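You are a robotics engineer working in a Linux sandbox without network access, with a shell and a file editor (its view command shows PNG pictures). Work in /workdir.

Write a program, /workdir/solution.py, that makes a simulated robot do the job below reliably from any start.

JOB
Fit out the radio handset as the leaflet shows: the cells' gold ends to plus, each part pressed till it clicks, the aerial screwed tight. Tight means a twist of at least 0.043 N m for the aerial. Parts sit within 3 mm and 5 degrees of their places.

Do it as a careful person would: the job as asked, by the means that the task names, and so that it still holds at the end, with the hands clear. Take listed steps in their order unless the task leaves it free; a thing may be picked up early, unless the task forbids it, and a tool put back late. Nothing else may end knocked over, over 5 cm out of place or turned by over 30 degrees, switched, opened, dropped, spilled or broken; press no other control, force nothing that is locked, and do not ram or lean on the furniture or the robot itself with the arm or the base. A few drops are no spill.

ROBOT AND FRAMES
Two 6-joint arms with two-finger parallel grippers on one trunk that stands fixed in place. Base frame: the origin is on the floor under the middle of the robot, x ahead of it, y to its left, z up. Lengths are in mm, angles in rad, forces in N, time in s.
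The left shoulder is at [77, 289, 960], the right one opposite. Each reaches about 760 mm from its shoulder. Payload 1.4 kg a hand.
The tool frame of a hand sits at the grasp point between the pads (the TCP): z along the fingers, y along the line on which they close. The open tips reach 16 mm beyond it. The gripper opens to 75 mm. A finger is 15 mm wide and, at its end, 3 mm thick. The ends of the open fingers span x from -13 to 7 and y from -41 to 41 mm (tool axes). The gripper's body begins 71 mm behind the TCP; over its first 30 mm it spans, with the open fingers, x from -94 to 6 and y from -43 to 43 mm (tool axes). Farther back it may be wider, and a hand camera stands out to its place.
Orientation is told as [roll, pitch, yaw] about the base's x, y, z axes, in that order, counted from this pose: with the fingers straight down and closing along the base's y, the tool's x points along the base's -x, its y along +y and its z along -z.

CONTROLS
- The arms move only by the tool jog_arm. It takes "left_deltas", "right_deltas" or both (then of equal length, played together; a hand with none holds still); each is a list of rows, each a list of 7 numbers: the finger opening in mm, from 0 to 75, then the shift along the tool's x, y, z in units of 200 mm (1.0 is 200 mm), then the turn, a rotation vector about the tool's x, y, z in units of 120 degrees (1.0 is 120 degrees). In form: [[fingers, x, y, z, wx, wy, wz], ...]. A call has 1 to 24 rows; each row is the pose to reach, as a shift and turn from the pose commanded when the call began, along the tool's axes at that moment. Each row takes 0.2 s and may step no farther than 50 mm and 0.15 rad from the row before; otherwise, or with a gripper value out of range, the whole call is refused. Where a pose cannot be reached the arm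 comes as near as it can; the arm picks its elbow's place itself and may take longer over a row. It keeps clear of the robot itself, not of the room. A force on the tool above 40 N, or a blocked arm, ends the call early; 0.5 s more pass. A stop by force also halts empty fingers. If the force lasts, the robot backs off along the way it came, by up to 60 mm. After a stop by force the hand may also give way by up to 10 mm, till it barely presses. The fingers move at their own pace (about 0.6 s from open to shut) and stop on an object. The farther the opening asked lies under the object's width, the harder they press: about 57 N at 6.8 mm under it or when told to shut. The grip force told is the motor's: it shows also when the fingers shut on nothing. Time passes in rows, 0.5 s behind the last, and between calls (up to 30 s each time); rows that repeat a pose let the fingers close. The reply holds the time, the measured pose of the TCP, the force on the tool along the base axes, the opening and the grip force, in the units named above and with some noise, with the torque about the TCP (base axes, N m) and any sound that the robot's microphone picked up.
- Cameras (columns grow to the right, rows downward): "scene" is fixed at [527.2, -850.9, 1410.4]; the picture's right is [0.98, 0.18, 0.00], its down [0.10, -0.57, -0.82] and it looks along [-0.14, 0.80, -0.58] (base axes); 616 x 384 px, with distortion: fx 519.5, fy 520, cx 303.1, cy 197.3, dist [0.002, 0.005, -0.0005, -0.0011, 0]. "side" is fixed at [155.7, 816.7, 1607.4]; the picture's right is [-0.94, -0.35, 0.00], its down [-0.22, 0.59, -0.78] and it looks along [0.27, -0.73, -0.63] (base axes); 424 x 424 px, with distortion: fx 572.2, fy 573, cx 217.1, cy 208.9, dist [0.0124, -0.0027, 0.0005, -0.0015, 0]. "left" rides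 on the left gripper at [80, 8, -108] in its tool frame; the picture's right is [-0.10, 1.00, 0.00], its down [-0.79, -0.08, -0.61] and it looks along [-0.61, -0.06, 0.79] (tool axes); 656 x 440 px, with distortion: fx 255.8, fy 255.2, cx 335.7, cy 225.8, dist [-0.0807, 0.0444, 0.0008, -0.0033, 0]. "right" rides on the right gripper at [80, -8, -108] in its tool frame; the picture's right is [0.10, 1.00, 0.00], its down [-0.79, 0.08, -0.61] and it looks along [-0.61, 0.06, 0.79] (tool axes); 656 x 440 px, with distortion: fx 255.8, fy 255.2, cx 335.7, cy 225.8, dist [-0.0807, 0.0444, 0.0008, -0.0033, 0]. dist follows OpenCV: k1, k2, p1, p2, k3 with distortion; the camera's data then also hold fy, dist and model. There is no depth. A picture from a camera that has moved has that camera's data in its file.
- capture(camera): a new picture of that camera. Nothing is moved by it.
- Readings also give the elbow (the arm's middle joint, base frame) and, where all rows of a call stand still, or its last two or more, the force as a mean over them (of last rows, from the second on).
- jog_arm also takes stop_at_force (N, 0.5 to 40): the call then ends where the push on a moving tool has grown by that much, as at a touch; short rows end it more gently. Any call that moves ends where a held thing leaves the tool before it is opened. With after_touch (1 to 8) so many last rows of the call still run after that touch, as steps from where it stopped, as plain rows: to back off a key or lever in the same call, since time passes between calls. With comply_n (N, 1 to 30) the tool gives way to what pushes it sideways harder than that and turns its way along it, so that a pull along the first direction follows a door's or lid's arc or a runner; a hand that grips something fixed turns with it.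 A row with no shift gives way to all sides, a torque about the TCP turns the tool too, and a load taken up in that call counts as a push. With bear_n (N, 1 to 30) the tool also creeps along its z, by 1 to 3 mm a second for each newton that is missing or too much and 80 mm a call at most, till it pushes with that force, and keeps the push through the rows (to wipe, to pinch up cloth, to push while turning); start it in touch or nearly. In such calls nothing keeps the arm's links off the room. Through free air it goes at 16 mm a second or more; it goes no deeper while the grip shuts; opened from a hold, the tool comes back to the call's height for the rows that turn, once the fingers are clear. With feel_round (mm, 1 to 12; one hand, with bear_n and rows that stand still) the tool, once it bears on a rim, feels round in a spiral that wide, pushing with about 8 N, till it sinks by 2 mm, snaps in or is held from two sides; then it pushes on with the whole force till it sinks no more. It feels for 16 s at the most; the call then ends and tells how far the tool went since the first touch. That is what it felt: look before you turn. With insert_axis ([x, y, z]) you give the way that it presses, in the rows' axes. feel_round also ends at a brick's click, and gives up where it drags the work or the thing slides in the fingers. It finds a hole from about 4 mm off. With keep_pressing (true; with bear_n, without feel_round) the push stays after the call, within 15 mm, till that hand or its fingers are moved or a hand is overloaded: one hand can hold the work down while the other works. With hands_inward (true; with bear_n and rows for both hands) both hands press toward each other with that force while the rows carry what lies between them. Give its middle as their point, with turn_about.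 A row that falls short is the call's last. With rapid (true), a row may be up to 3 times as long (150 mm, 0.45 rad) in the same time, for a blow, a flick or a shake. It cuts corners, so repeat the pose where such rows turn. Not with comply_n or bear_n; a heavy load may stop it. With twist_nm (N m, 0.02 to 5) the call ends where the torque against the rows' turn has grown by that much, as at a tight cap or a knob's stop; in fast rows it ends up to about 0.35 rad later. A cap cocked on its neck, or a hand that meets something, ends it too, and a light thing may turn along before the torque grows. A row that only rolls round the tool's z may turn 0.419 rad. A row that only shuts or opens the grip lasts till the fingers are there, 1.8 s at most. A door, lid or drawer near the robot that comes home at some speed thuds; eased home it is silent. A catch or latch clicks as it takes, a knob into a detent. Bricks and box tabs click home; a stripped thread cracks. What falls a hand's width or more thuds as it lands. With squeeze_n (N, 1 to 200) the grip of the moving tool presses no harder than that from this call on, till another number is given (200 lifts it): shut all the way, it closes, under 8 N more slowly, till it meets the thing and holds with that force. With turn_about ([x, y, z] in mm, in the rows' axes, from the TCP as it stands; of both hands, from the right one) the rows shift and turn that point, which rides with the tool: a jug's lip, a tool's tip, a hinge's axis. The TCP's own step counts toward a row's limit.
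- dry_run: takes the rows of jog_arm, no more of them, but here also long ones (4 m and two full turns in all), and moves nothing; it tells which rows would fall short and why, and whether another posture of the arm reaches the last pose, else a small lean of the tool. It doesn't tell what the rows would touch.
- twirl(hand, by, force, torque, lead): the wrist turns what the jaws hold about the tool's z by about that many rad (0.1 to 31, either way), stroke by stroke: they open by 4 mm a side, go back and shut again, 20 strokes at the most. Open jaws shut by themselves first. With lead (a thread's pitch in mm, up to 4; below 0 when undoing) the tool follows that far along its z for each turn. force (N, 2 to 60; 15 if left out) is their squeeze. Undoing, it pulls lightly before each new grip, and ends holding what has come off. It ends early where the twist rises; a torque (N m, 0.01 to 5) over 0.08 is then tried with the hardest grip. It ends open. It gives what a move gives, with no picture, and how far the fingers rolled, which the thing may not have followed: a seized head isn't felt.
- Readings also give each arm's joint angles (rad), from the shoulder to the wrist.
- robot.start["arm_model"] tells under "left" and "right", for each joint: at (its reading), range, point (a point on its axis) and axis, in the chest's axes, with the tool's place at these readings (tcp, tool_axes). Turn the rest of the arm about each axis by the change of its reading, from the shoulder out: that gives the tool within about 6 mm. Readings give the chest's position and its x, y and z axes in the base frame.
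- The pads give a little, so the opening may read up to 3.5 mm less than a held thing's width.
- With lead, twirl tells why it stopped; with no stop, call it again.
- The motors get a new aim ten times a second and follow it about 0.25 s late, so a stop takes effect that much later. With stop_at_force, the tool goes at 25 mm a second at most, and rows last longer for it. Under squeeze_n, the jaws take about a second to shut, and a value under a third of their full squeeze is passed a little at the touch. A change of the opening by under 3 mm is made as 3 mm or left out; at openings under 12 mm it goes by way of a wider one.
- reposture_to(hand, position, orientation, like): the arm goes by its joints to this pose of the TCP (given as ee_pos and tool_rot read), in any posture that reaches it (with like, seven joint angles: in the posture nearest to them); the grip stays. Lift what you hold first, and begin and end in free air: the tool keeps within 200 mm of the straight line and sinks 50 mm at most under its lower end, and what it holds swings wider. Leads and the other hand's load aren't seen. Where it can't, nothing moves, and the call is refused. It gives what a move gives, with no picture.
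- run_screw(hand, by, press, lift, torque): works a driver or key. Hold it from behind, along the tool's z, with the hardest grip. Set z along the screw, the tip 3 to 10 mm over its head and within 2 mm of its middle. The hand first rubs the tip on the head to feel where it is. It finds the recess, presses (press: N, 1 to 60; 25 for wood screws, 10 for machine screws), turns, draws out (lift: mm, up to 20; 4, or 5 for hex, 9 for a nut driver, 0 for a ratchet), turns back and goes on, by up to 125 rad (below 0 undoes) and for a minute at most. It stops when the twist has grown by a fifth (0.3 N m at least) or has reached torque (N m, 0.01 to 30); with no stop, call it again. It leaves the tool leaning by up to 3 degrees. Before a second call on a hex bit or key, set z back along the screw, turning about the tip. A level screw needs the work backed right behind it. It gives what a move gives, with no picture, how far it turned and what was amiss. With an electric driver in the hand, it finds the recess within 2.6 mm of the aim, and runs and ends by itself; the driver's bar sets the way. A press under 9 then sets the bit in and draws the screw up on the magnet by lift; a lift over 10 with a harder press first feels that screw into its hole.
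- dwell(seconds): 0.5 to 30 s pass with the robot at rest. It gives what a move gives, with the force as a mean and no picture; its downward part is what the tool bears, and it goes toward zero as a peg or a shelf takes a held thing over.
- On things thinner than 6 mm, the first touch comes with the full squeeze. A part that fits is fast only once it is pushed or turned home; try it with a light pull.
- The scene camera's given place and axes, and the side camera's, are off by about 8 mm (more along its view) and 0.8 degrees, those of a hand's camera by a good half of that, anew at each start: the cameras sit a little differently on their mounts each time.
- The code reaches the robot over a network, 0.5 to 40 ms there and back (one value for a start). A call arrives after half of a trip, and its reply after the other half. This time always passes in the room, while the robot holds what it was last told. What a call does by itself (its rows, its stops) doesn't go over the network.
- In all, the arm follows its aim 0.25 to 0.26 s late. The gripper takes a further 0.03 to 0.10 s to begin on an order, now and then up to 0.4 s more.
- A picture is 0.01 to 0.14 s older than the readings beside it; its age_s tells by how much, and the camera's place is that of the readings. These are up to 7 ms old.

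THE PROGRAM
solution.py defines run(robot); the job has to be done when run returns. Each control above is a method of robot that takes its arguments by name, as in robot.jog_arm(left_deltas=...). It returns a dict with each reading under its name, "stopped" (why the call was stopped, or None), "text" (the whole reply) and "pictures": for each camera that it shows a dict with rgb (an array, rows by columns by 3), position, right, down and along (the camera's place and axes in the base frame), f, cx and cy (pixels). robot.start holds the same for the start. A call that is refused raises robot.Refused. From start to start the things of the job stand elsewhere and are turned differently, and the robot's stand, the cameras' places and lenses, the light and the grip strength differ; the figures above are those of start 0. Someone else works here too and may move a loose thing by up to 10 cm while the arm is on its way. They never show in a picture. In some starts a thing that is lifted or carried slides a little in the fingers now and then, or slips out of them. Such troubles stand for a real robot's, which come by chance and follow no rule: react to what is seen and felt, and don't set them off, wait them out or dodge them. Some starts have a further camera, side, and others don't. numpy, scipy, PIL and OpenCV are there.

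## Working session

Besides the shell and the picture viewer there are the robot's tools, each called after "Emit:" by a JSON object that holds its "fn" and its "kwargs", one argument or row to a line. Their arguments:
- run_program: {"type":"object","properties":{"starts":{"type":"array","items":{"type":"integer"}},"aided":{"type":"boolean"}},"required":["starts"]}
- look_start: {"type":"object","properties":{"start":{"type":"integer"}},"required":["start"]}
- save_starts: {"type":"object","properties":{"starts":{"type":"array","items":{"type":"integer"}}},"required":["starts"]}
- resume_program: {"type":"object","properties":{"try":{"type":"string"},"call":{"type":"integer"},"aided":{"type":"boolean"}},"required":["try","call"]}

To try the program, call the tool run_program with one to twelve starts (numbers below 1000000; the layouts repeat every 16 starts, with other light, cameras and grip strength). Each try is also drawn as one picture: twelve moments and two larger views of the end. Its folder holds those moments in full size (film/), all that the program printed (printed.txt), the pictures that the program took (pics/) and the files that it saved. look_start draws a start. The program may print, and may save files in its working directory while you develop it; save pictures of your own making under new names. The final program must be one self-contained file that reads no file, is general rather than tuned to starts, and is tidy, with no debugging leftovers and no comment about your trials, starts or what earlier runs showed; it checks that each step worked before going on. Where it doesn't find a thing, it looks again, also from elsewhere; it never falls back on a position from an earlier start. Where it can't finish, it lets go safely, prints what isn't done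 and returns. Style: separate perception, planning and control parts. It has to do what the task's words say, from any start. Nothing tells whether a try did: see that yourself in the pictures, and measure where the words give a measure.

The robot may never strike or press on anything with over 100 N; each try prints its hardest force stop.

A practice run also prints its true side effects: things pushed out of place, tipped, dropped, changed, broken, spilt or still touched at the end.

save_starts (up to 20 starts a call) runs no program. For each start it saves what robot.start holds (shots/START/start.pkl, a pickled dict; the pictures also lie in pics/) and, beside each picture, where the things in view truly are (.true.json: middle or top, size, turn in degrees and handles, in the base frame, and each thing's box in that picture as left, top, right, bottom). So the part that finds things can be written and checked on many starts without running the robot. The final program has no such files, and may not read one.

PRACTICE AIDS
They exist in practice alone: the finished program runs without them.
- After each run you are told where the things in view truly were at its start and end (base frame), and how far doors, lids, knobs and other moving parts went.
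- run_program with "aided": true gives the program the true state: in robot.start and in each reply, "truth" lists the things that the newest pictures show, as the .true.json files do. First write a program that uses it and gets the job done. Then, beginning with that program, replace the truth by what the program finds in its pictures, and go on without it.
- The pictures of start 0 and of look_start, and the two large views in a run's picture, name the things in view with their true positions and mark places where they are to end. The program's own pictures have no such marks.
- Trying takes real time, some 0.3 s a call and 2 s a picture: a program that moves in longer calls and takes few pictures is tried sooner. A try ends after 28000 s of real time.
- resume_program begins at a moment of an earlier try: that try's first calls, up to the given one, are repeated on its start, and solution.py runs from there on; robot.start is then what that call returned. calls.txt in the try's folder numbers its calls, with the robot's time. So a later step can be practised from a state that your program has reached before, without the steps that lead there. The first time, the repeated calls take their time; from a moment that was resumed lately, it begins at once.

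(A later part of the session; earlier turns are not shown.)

```bash
cd /workdir && ls src tools && wc -l src/* && cat src/50_job.py
```

```text
src:
00_head.py
10_geometry.py
20_view.py
21_handset.py
23_outline.py
24_hand.py
25_calibration.py
26_parts.py
27_room.py
30_survey.py
31_clearance.py
32_holds.py
40_arm.py
45_bench.py
50_job.py

tools:
ae.py
ae2.py
ba0.py
ba1.py
ba2.py
base0.py
base1.py
base2.py
bay.py
bay2.py
cal0.py
cal1.py
cal2.py
cal3.py
cal4.py
cal5.py
cal6.py
cal7.py
cal8.py
cal9.py
calw.py
calx.py
caly.py
calz.py
cam.py
col0.py
col1.py
dims.py
ed.py
fv.py
hv.py
ih.py
ins.py
kin0.py
land.py
layouts.py
ld.py
lg.sh
lib.py
mc.py
mk.sh
mo.py
nh.py
ortho.py
parts0.py
pf0.py
pf1.py
pf2.py
pf3.py
pl0.py
pl1.py
plus.py
pn.py
pv.py
rm0.py
rs.sh
sec.py
sec2.py
sm.py
st.py
sv0.py
sw.py
tips0.py
tips1.py
top.py
v1.py
v2.py
zs.py
    14 src/00_head.py
   162 src/10_geometry.py
   143 src/20_view.py
   163 src/21_handset.py
   109 src/23_outline.py
    24 src/24_hand.py
   137 src/25_calibration.py
   224 src/26_parts.py
    96 src/27_room.py
    54 src/30_survey.py
   260 src/31_clearance.py
   306 src/32_holds.py
   231 src/40_arm.py
   195 src/45_bench.py
   371 src/50_job.py
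  2489 total
# ======================================================================================
# Control: the steps of the job
# ======================================================================================

FULL_SQUEEZE = 200
SEAT_TRIES, HOME_ATTEMPTS, MOST_SEARCHES, MOST_STEPS = 14, 4, 7, 40
PRESSES, POKES = (10, 16, 22, 28), (8, 14, 20, 25, 30, 35)
# the aerial counts as tight once it has taken well over the 0.043 N m that are asked for
TIGHT_TWIST, SCREW_PRESS, DRY_STROKES, LEAST_TURNS, MOST_TURNS = 0.06, 4.0, 2, 3.4, 6.0


def headroom(part):
    """How far the open fingers have to rise from a grip to be clear of the part."""
    return 90.0 if part.kind is AERIAL else 40.0


def foot_of(kind, T, held):
    """The point under the middle of a held part that has pose T, in the tool's frame."""
    return apply(held @ inverse(T), np.append(T[:2, 3], kind.foot(T)))


def hover(arm, T, point, height):
    """Brings the tool so far over pose T that the shoulder alone would lower a point of it into place."""
    way = arm.slopes(arm.reach(T), point)[:3, 1]
    return arm.settle(pose(position=height * way / way[2]) @ T, point, 1.5)


def grips_squarely(arm, hold):
    return -5.0 < arm.width - hold.width < 2.0


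def let_go(bench, part, opening):
    bench.load = None
    bench.arm.grip(opening)
    bench.rise(headroom(part))


def see_from_about(bench, part, over):
    """Measures a loose part from the pose over it, or from beside that; returns whether it showed."""
    if bench.see_part(part, 5.0) is not None:
        return True
    arm, asides, seen = bench.arm, shift(z=10) @ over @ shift(y=np.array([35.0, -35.0])), False
    for aside in asides[pose_costs(arm.model, asides, arm.width, bench.world, bench.world.boxes()) < HOPELESS]:
        if not seen:
            bench.travel(aside)
            seen = bench.see_part(part, 5.0) is not None
    bench.travel(over)
    return seen


def lifts_handset(bench):
    """Tries by a light pull whether the handset comes along with the load, and if so sets it down again."""
    arm, start = bench.arm, bench.arm.tool
    before = inverse(bench.world.handset) @ start @ arm.model.mount
    bench.rise(24)
    found, tips = track_handset(bench.past_parts(arm.look()), before, 6.0), apply(inverse(arm.model.mount), TIP_MIDDLE)
    #D log("    pull", found and apply(found[0], tips) - apply(before, tips), (arm.tool - start)[:3, 3], arm.force)
    if lifted := found is not None and (apply(found[0], tips) - apply(before, tips))[2] < 6.0:
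        arm.glide(bench.world.handset @ found[0] @ inverse(arm.model.mount), step=5.0)
        bench.see_handset(arm.look(), 12.0)
    return lifted


def take(bench, part):
    """Grips a loose part and lifts it."""
    world = bench.world
    grip = Route(bench.models, world, part).grip()
    if grip is None:
        if (other := hindrance(bench.models, world, part)) is None:
            part.in_way_of = None
            raise Lost("the %s cannot be gripped where it lies" % part.name)
        other.in_way_of = part.pose[:3, 3]
        #D print("  TROUBLE:", other.name, "is in the way")
        return
    arm, planned = bench.use(grip.side), inverse(part.pose) @ grip.tool
    opening = widest_opening(arm.model, grip, world, world.boxes(part))
    #D print("  take", part.name, grip.side, "cost %.1f lean %.0f skew %.1f opening %.0f" % (grip.cost, lean(grip.tool), grip.skew, opening), part.pose[:3, 3])
    over, on_handset = raised(arm.model, grip.tool, headroom(part)), world.on_handset(part.pose)
    bench.travel(over, opening)
    if not (seen := see_from_about(bench, part, over)) and not on_handset:
        raise Lost("the %s is not where it was" % part.name)
    arm.glide(shift(z=14) @ part.pose @ planned)
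    for _ in range(3):
        arm.settle(part.pose @ planned, TIP_MIDDLE, 1.5)
        bench.see_part(part, 1.5)
        if np.linalg.norm(apply(arm.tool, TIP_MIDDLE) - apply(part.pose @ planned, TIP_MIDDLE)) < 2.5:
            break
    arm.grip(0)
    #D log("    width %.1f of %.1f" % (arm.width, grip.hold.width), deg(inverse(part.pose @ planned) @ arm.tool))
    if not grips_squarely(arm, grip.hold):
        let_go(bench, part, opening)
        part.pose = None if on_handset else part.pose
        raise Trouble("the fingers did not close squarely on the %s" % part.name)
    if grip.skew:
        part.pose = about(apply(arm.tool, TIP_MIDDLE), grip.skew) @ part.pose
        return let_go(bench, part, opening)
    bench.load = Load(part, grip.hold, squared(inverse(arm.tool) @ part.pose, inverse(planned)), arm.width, seen)
    if on_handset and lifts_handset(bench):
        part.set_in()
        part.fitted = np.linalg.norm((part.pose - world.place_of(part))[:2, 3]) < 3
        return let_go(bench, part, opening)
    bench.rise(35)
    bench.see_load(arm.look())


def deliver(bench, part):
    """Brings the load to its seat, or to a place from which it can be gripped better."""
    arm, load = bench.arm, bench.load
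    goal = Route(bench.models, bench.world, part).destination(arm.side, load.present_hold, load.trusted)
    if goal is None:
        raise Trouble("there is no way to set the %s down" % part.name)
    #D print("  deliver", part.name, "seat" if goal.rest is None else "relay", "lean %.0f" % lean(goal.tool), goal.tool[:3, 3], "cost %.0f" % goal.cost)
    if goal.rest is not None:
        put_down(bench, part, goal.tool, goal.rest)
    else:
        (lay_in if part.kind is CELL else insert)(bench, part, goal.tool)


def put_down(bench, part, tool, rest):
    arm, load = bench.arm, bench.load
    place = tool @ load.held
    bench.travel(raised(arm.model, tool, 25))
    bench.see_load(arm.look())
    foot = foot_of(part.kind, place, load.held)
    hover(arm, place @ inverse(load.held), foot, 2.0)
    arm.lower(foot, 4.0)
    part.pose = pose(rest[:3, :3], np.append((arm.tool @ load.held)[:2, 3], rest[2, 3]))
    part.in_way_of = None
    let_go(bench, part, load.hold.width + 8)


def see_seat(bench, T):
    """Looks at the handset from over pose T, or else from farther back; returns how far the handset had moved."""
    for lookout in lookouts(bench.arm.model, bench.world, T, bench.arm.width):
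        bench.travel(lookout)
        view = bench.arm.look()
        if bench.load:
            bench.see_load(view)
        if (moved := bench.see_handset(view, 6.0)) is not None:
            return moved
    raise Lost("the handset is not where it was")


def line_up(bench, place):
    """Brings the load close over a place, given in the handset's frame, and looks at both from there.
    Returns the point under the load's middle."""
    arm, load = bench.arm, bench.load
    for _ in range(2):
        hover(arm, bench.tool_for(place), foot_of(load.part.kind, place, load.held), 6.0)
        view = arm.look()
        if bench.see_load(view) + (bench.see_handset(view, 1.5) or 0.0) < 2.0:
            break
    return foot_of(load.part.kind, place, load.held)


def lay_in(bench, part, tool):
    """Lays a cell in aslant and slides its low end against the bay's wall, so that the other end drops in."""
    arm, load = bench.arm, bench.load
    stop = inverse(bench.world.handset) @ tool @ load.held
    low_end = -np.sign(stop[2, 0])
    if see_seat(bench, shift(z=8) @ tool) > 12:
        return
    arm.glide(bench.tool_for(shift(-3.5 * low_end, 0, 26) @ stop))
    foot = line_up(bench, shift(-3.5 * low_end, 0, 11) @ stop)
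    arm.settle(bench.tool_for(shift(-3.5 * low_end, 0, 5) @ stop), foot, 1.5)
    #D show = lambda tag: log("   ", tag, deg(shift(*-stop[:3, 3]) @ inverse(bench.world.handset) @ arm.tool @ load.held @ inverse(pose(stop[:3, :3]))), arm.force, "w %.1f" % arm.width, arm.reply.get("heard", "")); show("in %d" % low_end)
    for height in (3.5, -2.0):
        arm.glide(bench.tool_for(shift(4.5 * low_end, 0, height) @ stop), step=3.0)
        #D show(height)
    bench.feel_load()
    part.set_in()
    let_go(bench, part, load.hold.width + 6)


def insert(bench, part, tool):
    """Sets the load into its seat and presses or turns it on as far as the hold allows."""
    arm, load, world, first_turn = bench.arm, bench.load, bench.world, 0.0
    if part.kind is AERIAL:
        tool, first_turn, _ = best_stroke(arm.model, world, part, tool)
    seat = pose((inverse(world.handset) @ tool @ load.held)[:3, :3], part.seat[:3, 3])
    if see_seat(bench, shift(z=part.travel) @ tool) > 12:
        return

    def offset():
        foot = foot_of(part.kind, seat, load.held)
        return apply(inverse(world.handset) @ arm.tool, foot) - apply(seat @ inverse(load.held), foot)

    clicks, misses = arm.clicks, []
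    sight = (seat - inverse(world.handset) @ tool @ arm.model.mount)[:3, 3]
    for _ in range(SEAT_TRIES):
        aim = next_aim(sight, misses)
        mouth = shift(*aim, part.travel) @ seat
        arm.glide(bench.tool_for(shift(z=17) @ mouth))
        foot = line_up(bench, mouth)
        goal = apply(bench.tool_for(mouth), foot)
        arm.trim(foot, goal, 0.3)
        #D show = lambda tag: log("   ", tag, offset(), deg(inverse(world.handset) @ arm.tool @ load.held @ inverse(pose(seat[:3, :3])))[3:], arm.force, "w %.1f" % arm.width, arm.reply.get("heard", "")); show("trimmed")
        arm.lower(foot, apply(arm.tool, foot)[2] - goal[2] + 2.5)
        misses.append((aim, offset()[:2]))
        #D show("lowered")
        arm.glide(shift(z=-2 - offset()[2]) @ arm.tool, step=4.0)
        #D show("sunk"); print("    try", aim, "sight", unit(sight[:2]), "height %.1f" % offset()[2])
        bench.feel_load()
        entered = offset()[2] < part.entered and np.linalg.norm(offset()[:2]) < 5.5
        if entered or arm.clicks > clicks or lifts_handset(bench):
            break
    else:
        load.trusted = False
        raise Trouble("the %s does not enter its seat" % part.name)
    bench.load = None
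    part.set_in()
    if part.kind is AERIAL:
        arm.wind(foot, -first_turn, SCREW_PRESS)
    else:
        for force in PRESSES:
            if arm.clicks == clicks:
                arm.push(foot, force, np.clip(offset()[2], 0, 5))
                #D show(force)
        part.fitted = arm.clicks > clicks
    arm.relax()
    let_go(bench, part, load.hold.width + 6)


def poke(bench, part):
    """Presses a seated part home with the fingertips: in its middle, and a long one then near each end."""
    world, opening = bench.world, 6.0 * (part.kind is CELL)
    along = (0.0, 17.0, -17.0)[(part.attempts - 1) % 3] * (part.kind.half[0] > 20)
    plan = plan_poke(bench.models, world, part, apply(part.seat, (along, 0, part.kind.half[2])), opening)
    if plan is None:
        raise Trouble("there is no way to press on the %s" % part.name)
    side, tool, point = plan
    arm = bench.use(side)
    #D print("  poke", part.name, side, along, "lean %.0f" % lean(tool))
    bench.travel(raised(arm.model, world.handset @ tool, 35), opening)
    if see_seat(bench, world.handset @ tool) > 12:
        return
    top, clicks = apply(world.handset @ tool, point), arm.clicks
    arm.glide(shift(z=part.entered + 14) @ world.handset @ tool)
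    hover(arm, world.handset @ tool, point, part.entered + 5)
    arm.trim(point, top, 0.5)
    arm.lower(point, apply(arm.tool, point)[2] - top[2])
    for force in POKES:
        if arm.clicks > clicks or apply(arm.tool, point)[2] < top[2] - 6:
            break
        arm.push(point, force, 2.0)
        #D log("   ", force, apply(inverse(world.handset) @ arm.tool, point) - apply(tool, point), arm.force, arm.reply.get("heard", ""))
    part.fitted = arm.clicks > clicks
    arm.relax()
    bench.rise(35)


def screw(bench, part):
    """Turns the seated aerial on, stroke by stroke, till the pads keep slipping on it. The first strokes are made
    with open fingers, to tell the joints' friction from the twist on the aerial."""
    world = bench.world
    plan = plan_stroke(bench.models, world, part)
    if plan is None:
        raise Trouble("there is no room to turn the aerial")
    side, tool, angle = plan
    # with about this squeeze the pads slip at 0.1 N m, which spares the thread
    arm, squeeze, torques, turns = bench.use(side), 25.0 + 3 * part.attempts, [], 0.0
    #D print("  screw", side, "angle %.0f lean %.0f" % (np.degrees(angle), lean(tool)))
    bench.travel(raised(arm.model, world.handset @ tool, headroom(part)), SCREW_OPENING)
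    if (bench.see_handset(arm.look(), 6.0) or 0.0) > 12:
        return
    arm.glide(shift(z=12) @ world.handset @ tool)
    while not part.fitted and turns < MOST_TURNS:
        bench.see_handset(arm.look(), 2.0)
        #D tell("aerial", "handset")
        axis, gripping = apply(world.handset @ part.seat, AERIAL_GRIP), len(torques) >= DRY_STROKES
        arm.settle(world.handset @ tool, TIP_MIDDLE, 1.5)
        if gripping:
            arm.grip(0, squeeze_n=squeeze)
            if not grips_squarely(arm, SCREW_HOLDS[0]):
                part.seated, part.pose = part.attempts < 2, None
                raise Lost("the aerial is not on its stud")
        #D start = arm.tool
        torques.append(arm.wind(apply(inverse(arm.tool), axis) * (1, 0, 1), -angle, SCREW_PRESS * gripping))
        #D log("    stroke", len(torques), "w %.1f" % arm.width, "turned %.1f" % np.degrees(untwist(arm.tool @ inverse(start))[5]), np.array(arm.reply[side + "_wrist_torque"]) * 1000, arm.force, "q", np.degrees(arm.motors[2:4]), "lag", np.round((arm.aim - arm.motors) * 1000).astype(int), "off", apply(inverse(arm.tool), axis), arm.reply.get("heard", ""))
        arm.relax()
        arm.grip(SCREW_OPENING)
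        turned, lifts = untwist(arm.tool @ inverse(world.handset @ tool))[5], np.linspace(0, 12, 9)
        arm.follow(arm.reach(about(axis, np.linspace(turned, 0, 9)) @ shift(z=lifts) @ world.handset @ tool))
        turns -= gripping * turned / (2 * np.pi)
        part.fitted = turns > LEAST_TURNS and min(torques[-3:]) - np.mean(torques[:DRY_STROKES]) > TIGHT_TWIST
    #D print("  torques", np.round(np.array(torques) * 1000).astype(int))
    arm.grip(SCREW_OPENING, squeeze_n=FULL_SQUEEZE)
    bench.rise(headroom(part))


def recover(bench, height=40.0):
    """Gets the working hand clear after a step that went wrong."""
    arm = bench.arm
    with contextlib.suppress(*SETBACKS):
        bench.feel_load()
    for _ in range(3):
        with contextlib.suppress(*SETBACKS):
            if not bench.load:
                arm.grip(arm.width + 8)
                arm.grip(arm.opening, squeeze_n=FULL_SQUEEZE)
            if bench.world and arm.tool[2, 3] < bench.world.table + 110:
                bench.rise(height)
            return


def advance(bench, part):
    """Takes the next step with a part whose place is known."""
    if bench.load:
        deliver(bench, part)
    elif not part.seated:
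        take(bench, part)
    elif part.attempts < HOME_ATTEMPTS:
        part.attempts += 1
        (screw if part.kind is AERIAL else poke)(bench, part)
    else:
        part.seated, part.pose = False, shift(z=part.entered) @ bench.world.place_of(part)
        #D print("  TROUBLE: takes it out again")


def fit(bench, part):
    """Works on a part, and on those in its way, till it is fitted; raises Trouble if that does not succeed."""
    lost, searches, clicks = False, 0, bench.clicks
    last = Trouble("the %s did not go home" % part.name)
    for _ in range(MOST_STEPS):
        if part.fitted:
            #D print("FITTED", part.name, "clock", bench.arm.reply["clock"])
            return
        if searches > MOST_SEARCHES or (part.kind is AERIAL and part.seated and part.attempts >= HOME_ATTEMPTS):
            break
        #D save_state(bench)
        subject = bench.load.part if bench.load else bench.world.first_to_move(part)
        try:
            if lost or not (bench.load or subject.seated or subject.pose is not None):
                #D print("  look round", searches)
                bench.look_round(searches)
                lost, searches = False, searches + 1
            else:
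                advance(bench, subject)
        except SETBACKS as trouble:
            #D print("  TROUBLE", trouble if isinstance(trouble, Trouble) else __import__("traceback").format_exc(), "clock", bench.arm.reply["clock"])
            last, lost = trouble, isinstance(trouble, Lost)
            bench.world.mishaps[bench.arm.side].append(bench.arm.tool)
            if bench.clicks > clicks and subject is part and part.kind is not AERIAL:
                bench.load, part.seated, part.fitted = None, True, True
            recover(bench, headroom(subject))
    raise last


def withdraw(bench):
    """Sets down what is still held and takes the working hand away."""
    for _ in range(3):
        try:
            if load := bench.load:
                if goal := Route(bench.models, bench.world, load.part).relay(bench.arm.side, load.present_hold):
                    put_down(bench, load.part, goal.tool, goal.rest)
            return bench.park()
        except SETBACKS:
            recover(bench)


def run(robot):
    bench = Bench(robot)
    try:
        bench.get_ready()
        for part in bench.world.parts:
            fit(bench, part)
    except SETBACKS as trouble:
        print("Stopped:", trouble)
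    withdraw(bench)
    undone = [part.name for part in (bench.world.parts if bench.world else job_parts()) if not part.fitted]
    print("Not fitted: " + ", ".join(undone) if undone else "The handset is fitted out.")
```

```bash
cd /workdir && cat src/00_head.py src/25_calibration.py src/30_survey.py src/45_bench.py
```

```text
"""Fits out the radio handset: two cells, cover, crystal, two stick knobs, aerial."""
import collections
import contextlib
import copy
import functools
import itertools
import operator

import cv2
import numpy as np
from scipy import linalg, ndimage, optimize
from scipy.spatial.transform import Rotation


# ======================================================================================
# Perception: where the hands truly are
# ======================================================================================

BACKLASH = np.array([3.4, 1.0, 0.3, 0.8, 1.8, 1.1]) / 1000
WRIST_SAG = (0.0115, 0.0065)
STRETCH = 0.31
# the end of the finger on the tool's +y side, with y counted from its pad
FINGER_END = np.array([[6.1, 0.1, 15.3], [6.1, 2.9, 15.3], [-4.9, 0.1, 15.3], [-18.5, 0.1, 0.0],
                       [7.0, 0.1, -13.0], [7.0, 7.2, -13.0]])


class ArmModel:
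    """Turns an arm's motor angles into the true poses of its tool and camera."""

    # how large the errors of the joints' zeros, of the camera's mount and of the arm's base tend to be
    DOUBTS = ([0.006, 0.012, 0.012, 0.05, 0.05, 0.06] + [4, 4, 4, 0.007, 0.007, 0.007]
              + [2.5, 2, 2, 0.012, 0.012, 1e-5])

    def __init__(self, side, told_mount, errors=np.zeros(18)):
        self.side, self.told_mount, self.errors, self.zeros = side, told_mount, errors, errors[..., :6]
        self.mount = told_mount @ twist(errors[..., 6:12])
        # with the fingers straight down, the tool's place reads about right whatever the wrist's errors
        down, foot = np.array([0, 0, 1, 1, 1, 0]) * np.pi / 2, pose(position=ARM_BASE * (1, SIDES[side], 1))
        self.offset = (forward(side, down) - forward(side, down + self.zeros * (0, 0, 0, 1, 1, 1)))[..., :3, 3]
        self.base = pose(position=self.offset) @ foot @ twist(errors[..., 12:]) @ inverse(foot)

    @staticmethod
    def bending(q, drive):
        """How far the links lie from their motors, which last drove them in these directions."""
        pitch, swing = q[..., 1:4].sum(-1, keepdims=True), q[..., 4:5]
        sag = WRIST_SAG[0] * np.sin(pitch) * np.eye(6)[3] - WRIST_SAG[1] * np.cos(pitch) * np.cos(swing) * np.eye(6)[4]
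        return sag - BACKLASH * drive

    def shortened(self, q, share):
        """The posture drawn in by a share of the offset that the arm cannot make good near its full stretch."""
        length, straight = UPPER_ARM + np.hypot(*FOREARM), np.arctan2(FOREARM[1], FOREARM[0])
        span = length * np.cos((q[..., 2] - straight) / 2)
        beyond = self.offset[..., 0] * np.cos(q[..., 0]) - SIDES[self.side] * self.offset[..., 1] * np.sin(q[..., 0])
        span = span - share * np.maximum(beyond - STRETCH * (length + 7 - span), 0)
        bend = straight + 2 * np.arccos(np.minimum(span / length, 1)) - q[..., 2]
        return q + bend[..., None] * (0, -0.49, 1, -0.51, 0, 0)

    def joints(self, motors, drive):
        return self.shortened(motors, 1.0) + self.zeros + self.bending(motors, drive)

    def motors(self, joints, drive=0.0):
        return self.shortened(joints - self.zeros - self.bending(joints, drive), -1 / (1 - STRETCH))

    def tool(self, joints):
        return self.base @ forward(self.side, joints)

    def camera(self, motors, drive):
        return self.tool(self.joints(motors, drive)) @ self.mount

    def solve(self, tool):
        return backward(self.side, inverse(self.base) @ tool)

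    def room(self, joints):
        return joint_room(self.motors(joints))


# a posture, and the camera's pose toward the handset with the information on it
Sighting = collections.namedtuple("Sighting", "side motors drive camera information")


def weigher(information, sigmas):
    """Matrix that scales an error to standard deviations, given further independent noise."""
    gains, axes = np.linalg.eigh(information * np.outer(sigmas, sigmas))
    return np.sqrt(np.abs(gains) / (1 + np.abs(gains)))[:, None] * axes.T / sigmas


def measure_mount(views, mount, opening):
    """The tool's pose in its camera's frame by the finger ends in the views, and the information on it."""
    view = views[0].repainted(np.sort([view.rgb for view in views], axis=0)[round(0.7 * (len(views) - 1))])
    finger = FINGER_END + (0, opening / 2, 0)
    tool, met, information = fit_outline([view], [("black", finger), ("black", finger * (1, -1, 1))],
                                         inverse(mount), spread([5] * 3, [0.01] * 3), 8)
    return (tool, information) if met > 0.3 else None


def sight_handset(shots):
    return [Sighting(side, motors, drive, *found) for side, motors, drive, view in shots
            if (found := find_handset(view))]


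def mean_handset(models, sightings, table=None):
    """The pose of the handset, flat on the table, on which the sightings agree."""
    poses = np.array([models[s.side].camera(s.motors, s.drive) @ inverse(s.camera) for s in sightings])
    x, y, z = np.median(poses[:, :3, 3], 0)
    return shift(x, y, table or z) @ turn(Z, np.angle(np.exp(1j * heading_of(poses)).sum()))


def calibrate(models, sightings, fingers):
    """Fits the arms' errors to their views of the handset and of their own fingers.

    Returns the new models, the handset's pose and the typical misfit in standard deviations."""
    rough = mean_handset(models, sightings)
    sightings = [s._replace(information=weigher(s.information, [0.3] * 3 + [0.001] * 3)) for s in sightings]

    def unpack(xs):
        handset = rough @ pose(position=xs[..., :3]) @ turn(Z, xs[..., 3])
        return handset, {side: ArmModel(side, models[side].told_mount, xs[..., 4 + 18 * k:22 + 18 * k])
                         for k, side in enumerate(SIDES)}

    def residuals(xs):
        (handset, fitted), out = unpack(xs[:, None]), []
        for side, model in fitted.items():
            if seen := [np.array(column) for column in zip(*(s[1:] for s in sightings if s.side == side))]:
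                misfit = untwist(inverse(handset @ seen[2]) @ model.camera(*seen[:2]))
                out.append(seen[3] @ misfit[..., None])
            if fingers.get(side):
                tool, information = fingers[side]
                misfit = untwist(pose(position=-tool[:3, 3]) @ inverse(pose(tool[:3, :3]) @ model.mount))
                out.append(misfit @ weigher(information, [0.15] * 3 + [0.003] * 3).T)
        return np.hstack([errors.reshape(len(xs), -1) for errors in out])

    sigmas = np.array([50, 50, 50, 0.2] + 2 * ArmModel.DOUBTS)
    x, _, errors = robust_fit(residuals, 0 * sigmas, 1e-4 * sigmas, spread(sigmas), rounds=12)
    handset, fitted = unpack(x)
    return fitted, handset, np.percentile(np.abs(errors), 80)


def place_handset(view, camera, information, rough, table, doubt):
    """The pose of the handset in the frame of a view, from the camera's pose toward it and from
    its lying flat on the table within doubt mm of a rough pose."""
    weights = weigher(information, [0.02] * 3 + [1e-4] * 3)
    rough = shift(*rough[:2, 3], table) @ turn(Z, heading_of(rough))

    def residuals(xs):
        return untwist(inverse(rough @ twist(xs) @ camera) @ view.pose) @ weights.T

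    prior = spread([doubt, doubt, 0.8, 0.006, 0.006, doubt / 120])
    first = untwist(inverse(rough) @ view.pose @ inverse(camera))
    return rough @ twist(robust_fit(residuals, first, [0.01] * 3 + [1e-4] * 3, prior, rounds=5)[0])


# ======================================================================================
# Planning: where to look from
# ======================================================================================

LEVERS = np.array([450.0, 450.0, 380.0, 260.0, 240.0, 220.0])  # mm that the hand sweeps for each rad


def hand_pose(position, heading=0.0, lean=0.0, bank=0.0):
    """Tool pose with the camera behind a heading and the fingers leaning toward it from straight down."""
    return pose(position=position) @ turn(Z, heading) @ turn(Y, -lean) @ turn(X, bank) @ pose(FINGERS_DOWN)


def park_pose(side):
    return hand_pose((320.0, 310.0 * SIDES[side], 1085.0), lean=0.55)


def survey_poses(side):
    """High poses that together show the table in front of an arm."""
    sign = SIDES[side]
    return [hand_pose((x, sign * y, z), sign * heading, lean) for x, y, z, heading, lean in (
        (400, 190, 1010, 0.0, 0.6), (385, 170, 975, 0.0, 0.25), (310, 150, 965, 0.0, 0.0),
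        (310, 20, 965, -0.2, 0.1), (385, 30, 975, -0.2, 0.3), (405, 60, 990, -0.2, 0.55))]


def survey_postures(model, stray, rng):
    """Joint angles for the survey poses, moved at random by up to stray mm."""
    poses = np.array(survey_poses(model.side))
    moved = pose(position=rng.uniform((-stray, -stray, -0.2 * stray), (0.3 * stray, stray, 0), (len(poses), 3))) @ poses
    moved = model.solve(moved @ turn(Z, rng.uniform(-0.01, 0.01, len(poses)) * stray))
    return np.where(model.room(moved)[:, None] > 0.05, moved, model.solve(poses))


def calibration_postures(model, handset, count, rng):
    """Postures as unlike each other as may be that show the whole handset from a safe height."""
    tries = 6000
    places = handset[:3, 3] + rng.uniform((-170, -150, 175), (15, 150, 240), (tries, 3))
    poses = hand_pose(places, rng.uniform(-np.pi, np.pi, tries), rng.uniform(-0.5, 0.7, tries),
                      rng.uniform(-0.45, 0.45, tries))
    q, cameras = model.solve(poses), poses @ model.mount
    seen = apply(inverse(cameras) @ handset, block((-75, 75), (-40, 45), (FACE,)))
    slopes = seen[..., :2] / seen[..., 2:]
    good = ((model.room(q) > 0.15) & (np.abs(slopes[..., 0]).max(1) < 1.0) & (slopes[..., 1].min(1) > -0.8)
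            & (slopes[..., 1].max(1) < -0.08) & (cameras[:, 2, 3] > handset[2, 3] + 210)
            & (cameras[:, 0, 3] < handset[0, 3] + 40) & (SIDES[model.side] * places[:, 1] > -130))
    distance = np.linalg.norm(cameras[:, :3, 3] - handset[:3, 3], axis=1)
    q = q[good][np.argsort(distance[good])[:150]]
    if len(q) == 0:
        return q
    marks, chosen = np.column_stack([q[:, 0], q[:, 1:4].sum(1), q[:, 4], q[:, 5] / 2]), [0]
    while len(chosen) < min(count, len(q)):
        chosen.append(np.linalg.norm(marks[:, None] - marks[chosen], axis=-1).min(1).argmax())
    return q[chosen][np.argsort(q[chosen, 5])]


# ======================================================================================
# Control: getting about, and keeping track of the table
# ======================================================================================

Shot = collections.namedtuple("Shot", "side motors drive view")


class Load:
    """A part between the fingers; held is its pose in the tool's frame."""

    def __init__(self, part, hold, held, width, trusted):
        self.part, self.hold, self.held, self.width, self.trusted = part, hold, held, width, trusted
        self.anchor, self.downs = held, []

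    @property
    def present_hold(self):
        return self.hold._replace(tool=inverse(self.held))


class Bench:
    """The two arms at the table, and what they know about it."""

    def __init__(self, robot):
        self.arms = {side: Arm(robot, side) for side in SIDES}
        self.arm, self.load, self.world, self.rng = self.arms["right"], None, None, np.random.default_rng(0)
        self.parked = set()

    @property
    def models(self):
        return {side: arm.model for side, arm in self.arms.items()}

    @property
    def clicks(self):
        return sum(arm.clicks for arm in self.arms.values())

    def use(self, side):
        """Makes an arm the working one, with the other out of its way."""
        if self.arm.side != side:
            self.park()
        self.arm = self.arms[side]
        self.parked.discard(side)
        return self.arm

    def park(self):
        if self.arm.side not in self.parked:
            self.travel(park_pose(self.arm.side))
            self.parked.add(self.arm.side)

    def travel(self, T, opening=None):
        """Moves the working hand, with its load, round the things on the table to pose T."""
        arm, load, path = self.arm, self.load, [self.arm.reach(T)]
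        if self.world:
            balls = hand_balls(max(arm.width, opening or 0.0))
            if load:
                balls = np.vstack([balls, part_balls(load.part.kind, load.held)])
            path = free_path(arm.model, arm.joints, path[0], balls, self.world, self.world.boxes(load and load.part))
        if path is None:
            raise Trouble("there is no free way for the %s hand" % arm.side)
        #D if self.world: log("      path", path_report(self, path, balls))
        # should the aerial slip, the fingers may catch its rod and trail it, which stops no move
        arm.follow(path, opening, **(dict(step=25.0, watch=self.feel_load) if load and load.part.kind is AERIAL else {}))
        arm.check_aim()

    def rise(self, height, opening=None):
        self.arm.glide(raised(self.arm.model, self.arm.tool, height), opening)

    def tool_for(self, place):
        """The tool's pose that brings the load to a place given in the handset's frame."""
        return self.world.handset @ place @ inverse(self.load.held)

    def past_load(self, view):
        """The view without the load."""
        load = self.load
        return view.hide([apply(self.arm.tool @ load.held, solid) for solid in load.part.kind.solids]) if load else view

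    def past_parts(self, view):
        """The view without any of the parts."""
        others = self.world.others(self.load and self.load.part)
        return self.past_load(view).hide([apply(T, solid) for kind, T in others for solid in kind.solids])

    def tour(self, side, postures):
        """Shots from these high postures of an arm."""
        arm, gate, shots = self.use(side), survey_poses(side)[1], []
        self.travel(gate, None if self.load else WIDE_OPEN)
        for q in postures:
            arm.follow([q])
            view = self.past_load(arm.look())
            shots.append(Shot(side, arm.motors, arm.drive, view))
        arm.follow([arm.reach(gate)])
        return shots

    def survey(self, stray=0.0):
        """Shots of the whole table, from poses that stray by so many mm from the usual ones."""
        shots = []
        for side in [self.arm.side] + [side for side in SIDES if side != self.arm.side and not self.load]:
            shots += self.tour(side, survey_postures(self.models[side], stray, self.rng))
        return shots

    def close_survey(self, handset):
        """Shots of the handset from all sides."""
        return [shot for side in sorted(SIDES, key=lambda side: side != self.arm.side)
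                for shot in self.tour(side, calibration_postures(self.models[side], handset, 8, self.rng))]

    def get_ready(self):
        """Learns where the hands truly are, and where the things lie."""
        for arm in self.arms.values():
            arm.follow([arm.reach(park_pose(arm.side))])
        for attempt in range(4):
            shots = self.survey(40.0 * attempt)
            if not (sightings := sight_handset(shots)):
                continue
            near = self.close_survey(calibrate(self.models, sightings, {})[1])
            shots, sightings = shots + near, sightings + sight_handset(near)
            fingers = {side: measure_mount([shot.view for shot in shots if shot.side == side], model.told_mount,
                                           WIDE_OPEN) for side, model in self.models.items()}
            models, handset, misfit = calibrate(self.models, sightings, fingers)
            #D print("calibrated", len(sightings), "misfit %.2f" % misfit, handset[:3, 3], np.degrees(heading_of(handset)), [bool(f) for f in fingers.values()])
            if misfit < 2.2 + attempt:
                break
        else:
            raise Trouble("the handset was not found")
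        for side, arm in self.arms.items():
            arm.model = models[side]
        for side, motors, drive, view in shots:
            view.pose = models[side].camera(motors, drive)
            view.hidden = hand_mask(view, models[side].mount, WIDE_OPEN)
        self.world = World(handset)
        self.world.take_stock([shot.view for shot in shots], self.rng)

    def look_round(self, attempt):
        """Finds the handset and the loose parts anew."""
        shots = self.survey(25.0 * min(attempt, 3))
        if attempt and not self.load:
            shots += self.close_survey(self.world.handset)
        sightings = sight_handset(shots)
        if sightings:
            self.world.handset = mean_handset(self.models, sightings, self.world.table)
        if not self.load:
            self.world.take_stock([shot.view for shot in shots], self.rng, 0.07 * min(attempt, 3))

    def see_handset(self, view, doubt):
        """Updates the handset's pose from a near view. Returns how far it had moved, None if it does not show."""
        world, view = self.world, self.past_parts(view)
        camera = inverse(world.handset) @ view.pose
        found = track_handset(view, camera, max(doubt, 3.0))
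        if found is None:
            found, doubt = track_handset(view, camera, 14.0, 18) or find_handset(view), 100.0
        #D if found is None: print("    handset not seen"); snap("nohandset", view)
        if found is None:
            return None
        before, world.handset = world.handset, place_handset(view, *found, world.handset, world.table, doubt)
        #D log("    handset moved", deg(inverse(before) @ world.handset))
        return np.linalg.norm(apply(world.handset, RING_PLACES) - apply(before, RING_PLACES), axis=1).max()

    def see_part(self, part, doubt):
        """Updates a loose part's pose from a new view. Returns how far it had moved, None if it does not show."""
        view = self.world.isolate(self.arm.look(), part, part.pose)
        found = spot_part(view, part.kind, part.pose, doubt)
        #D snap("part", view, [(part.pose if found is None else found, part.kind.pieces)]); log("    part", None if found is None else deg(shift(*-part.pose[:3, 3]) @ found @ inverse(pose(part.pose[:3, :3]))))
        if found is None:
            return None
        before, part.pose = part.pose, found
        return np.linalg.norm((found - before)[:3, 3])

    def see_load(self, view):
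        """Updates how the load sits between the fingers; returns how far it had slid."""
        arm, load = self.arm, self.load
        self.feel_load()
        view = self.world.isolate(view, load.part, arm.tool @ load.held)
        before, load.downs = load.held, load.downs[-1:] + [-arm.tool[2, :3]]
        if found := spot_held_part(view, arm.model.mount, load.part.kind, load.anchor, load.downs):
            load.held, load.anchor = found[0], found[0] if found[1] else load.anchor
        #D snap("held", view, [(arm.tool @ load.held, load.part.kind.pieces)]); log("    held", found and found[1], (load.held - before)[:3, 3], np.degrees(untwist(load.held @ inverse(before))[3:]), "w %.1f" % arm.width)
        return np.linalg.norm((load.held - before)[:3, 3])

    def feel_load(self):
        """Checks by the fingers' opening that the load is still where it was gripped."""
        arm, load = self.arm, self.load
        if not load or arm.width > load.width - 3.0:
            return
        if arm.width < 2.0:
            self.load, load.part.pose = None, None
            raise Lost("the %s slipped out of the fingers" % load.part.name)
        load.width = arm.width
        self.rise(30)
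        view = self.world.isolate(arm.look(), load.part, arm.tool @ load.held)
        found = find_held_part(view, arm.model.mount, load.part.kind, load.held, -arm.tool[2, :3])
        #D snap("slid", view, [(arm.tool @ (load.held if found is None else found), load.part.kind.pieces)])
        if found is None:
            load.trusted, found = False, pose(position=-1.3 * load.part.kind.half.max() * arm.tool[2, :3]) @ load.held
        load.held = load.anchor = found
        load.hold = load.hold._replace(width=arm.width + 1)
        raise Trouble("the %s has slid through the fingers" % load.part.name)
```

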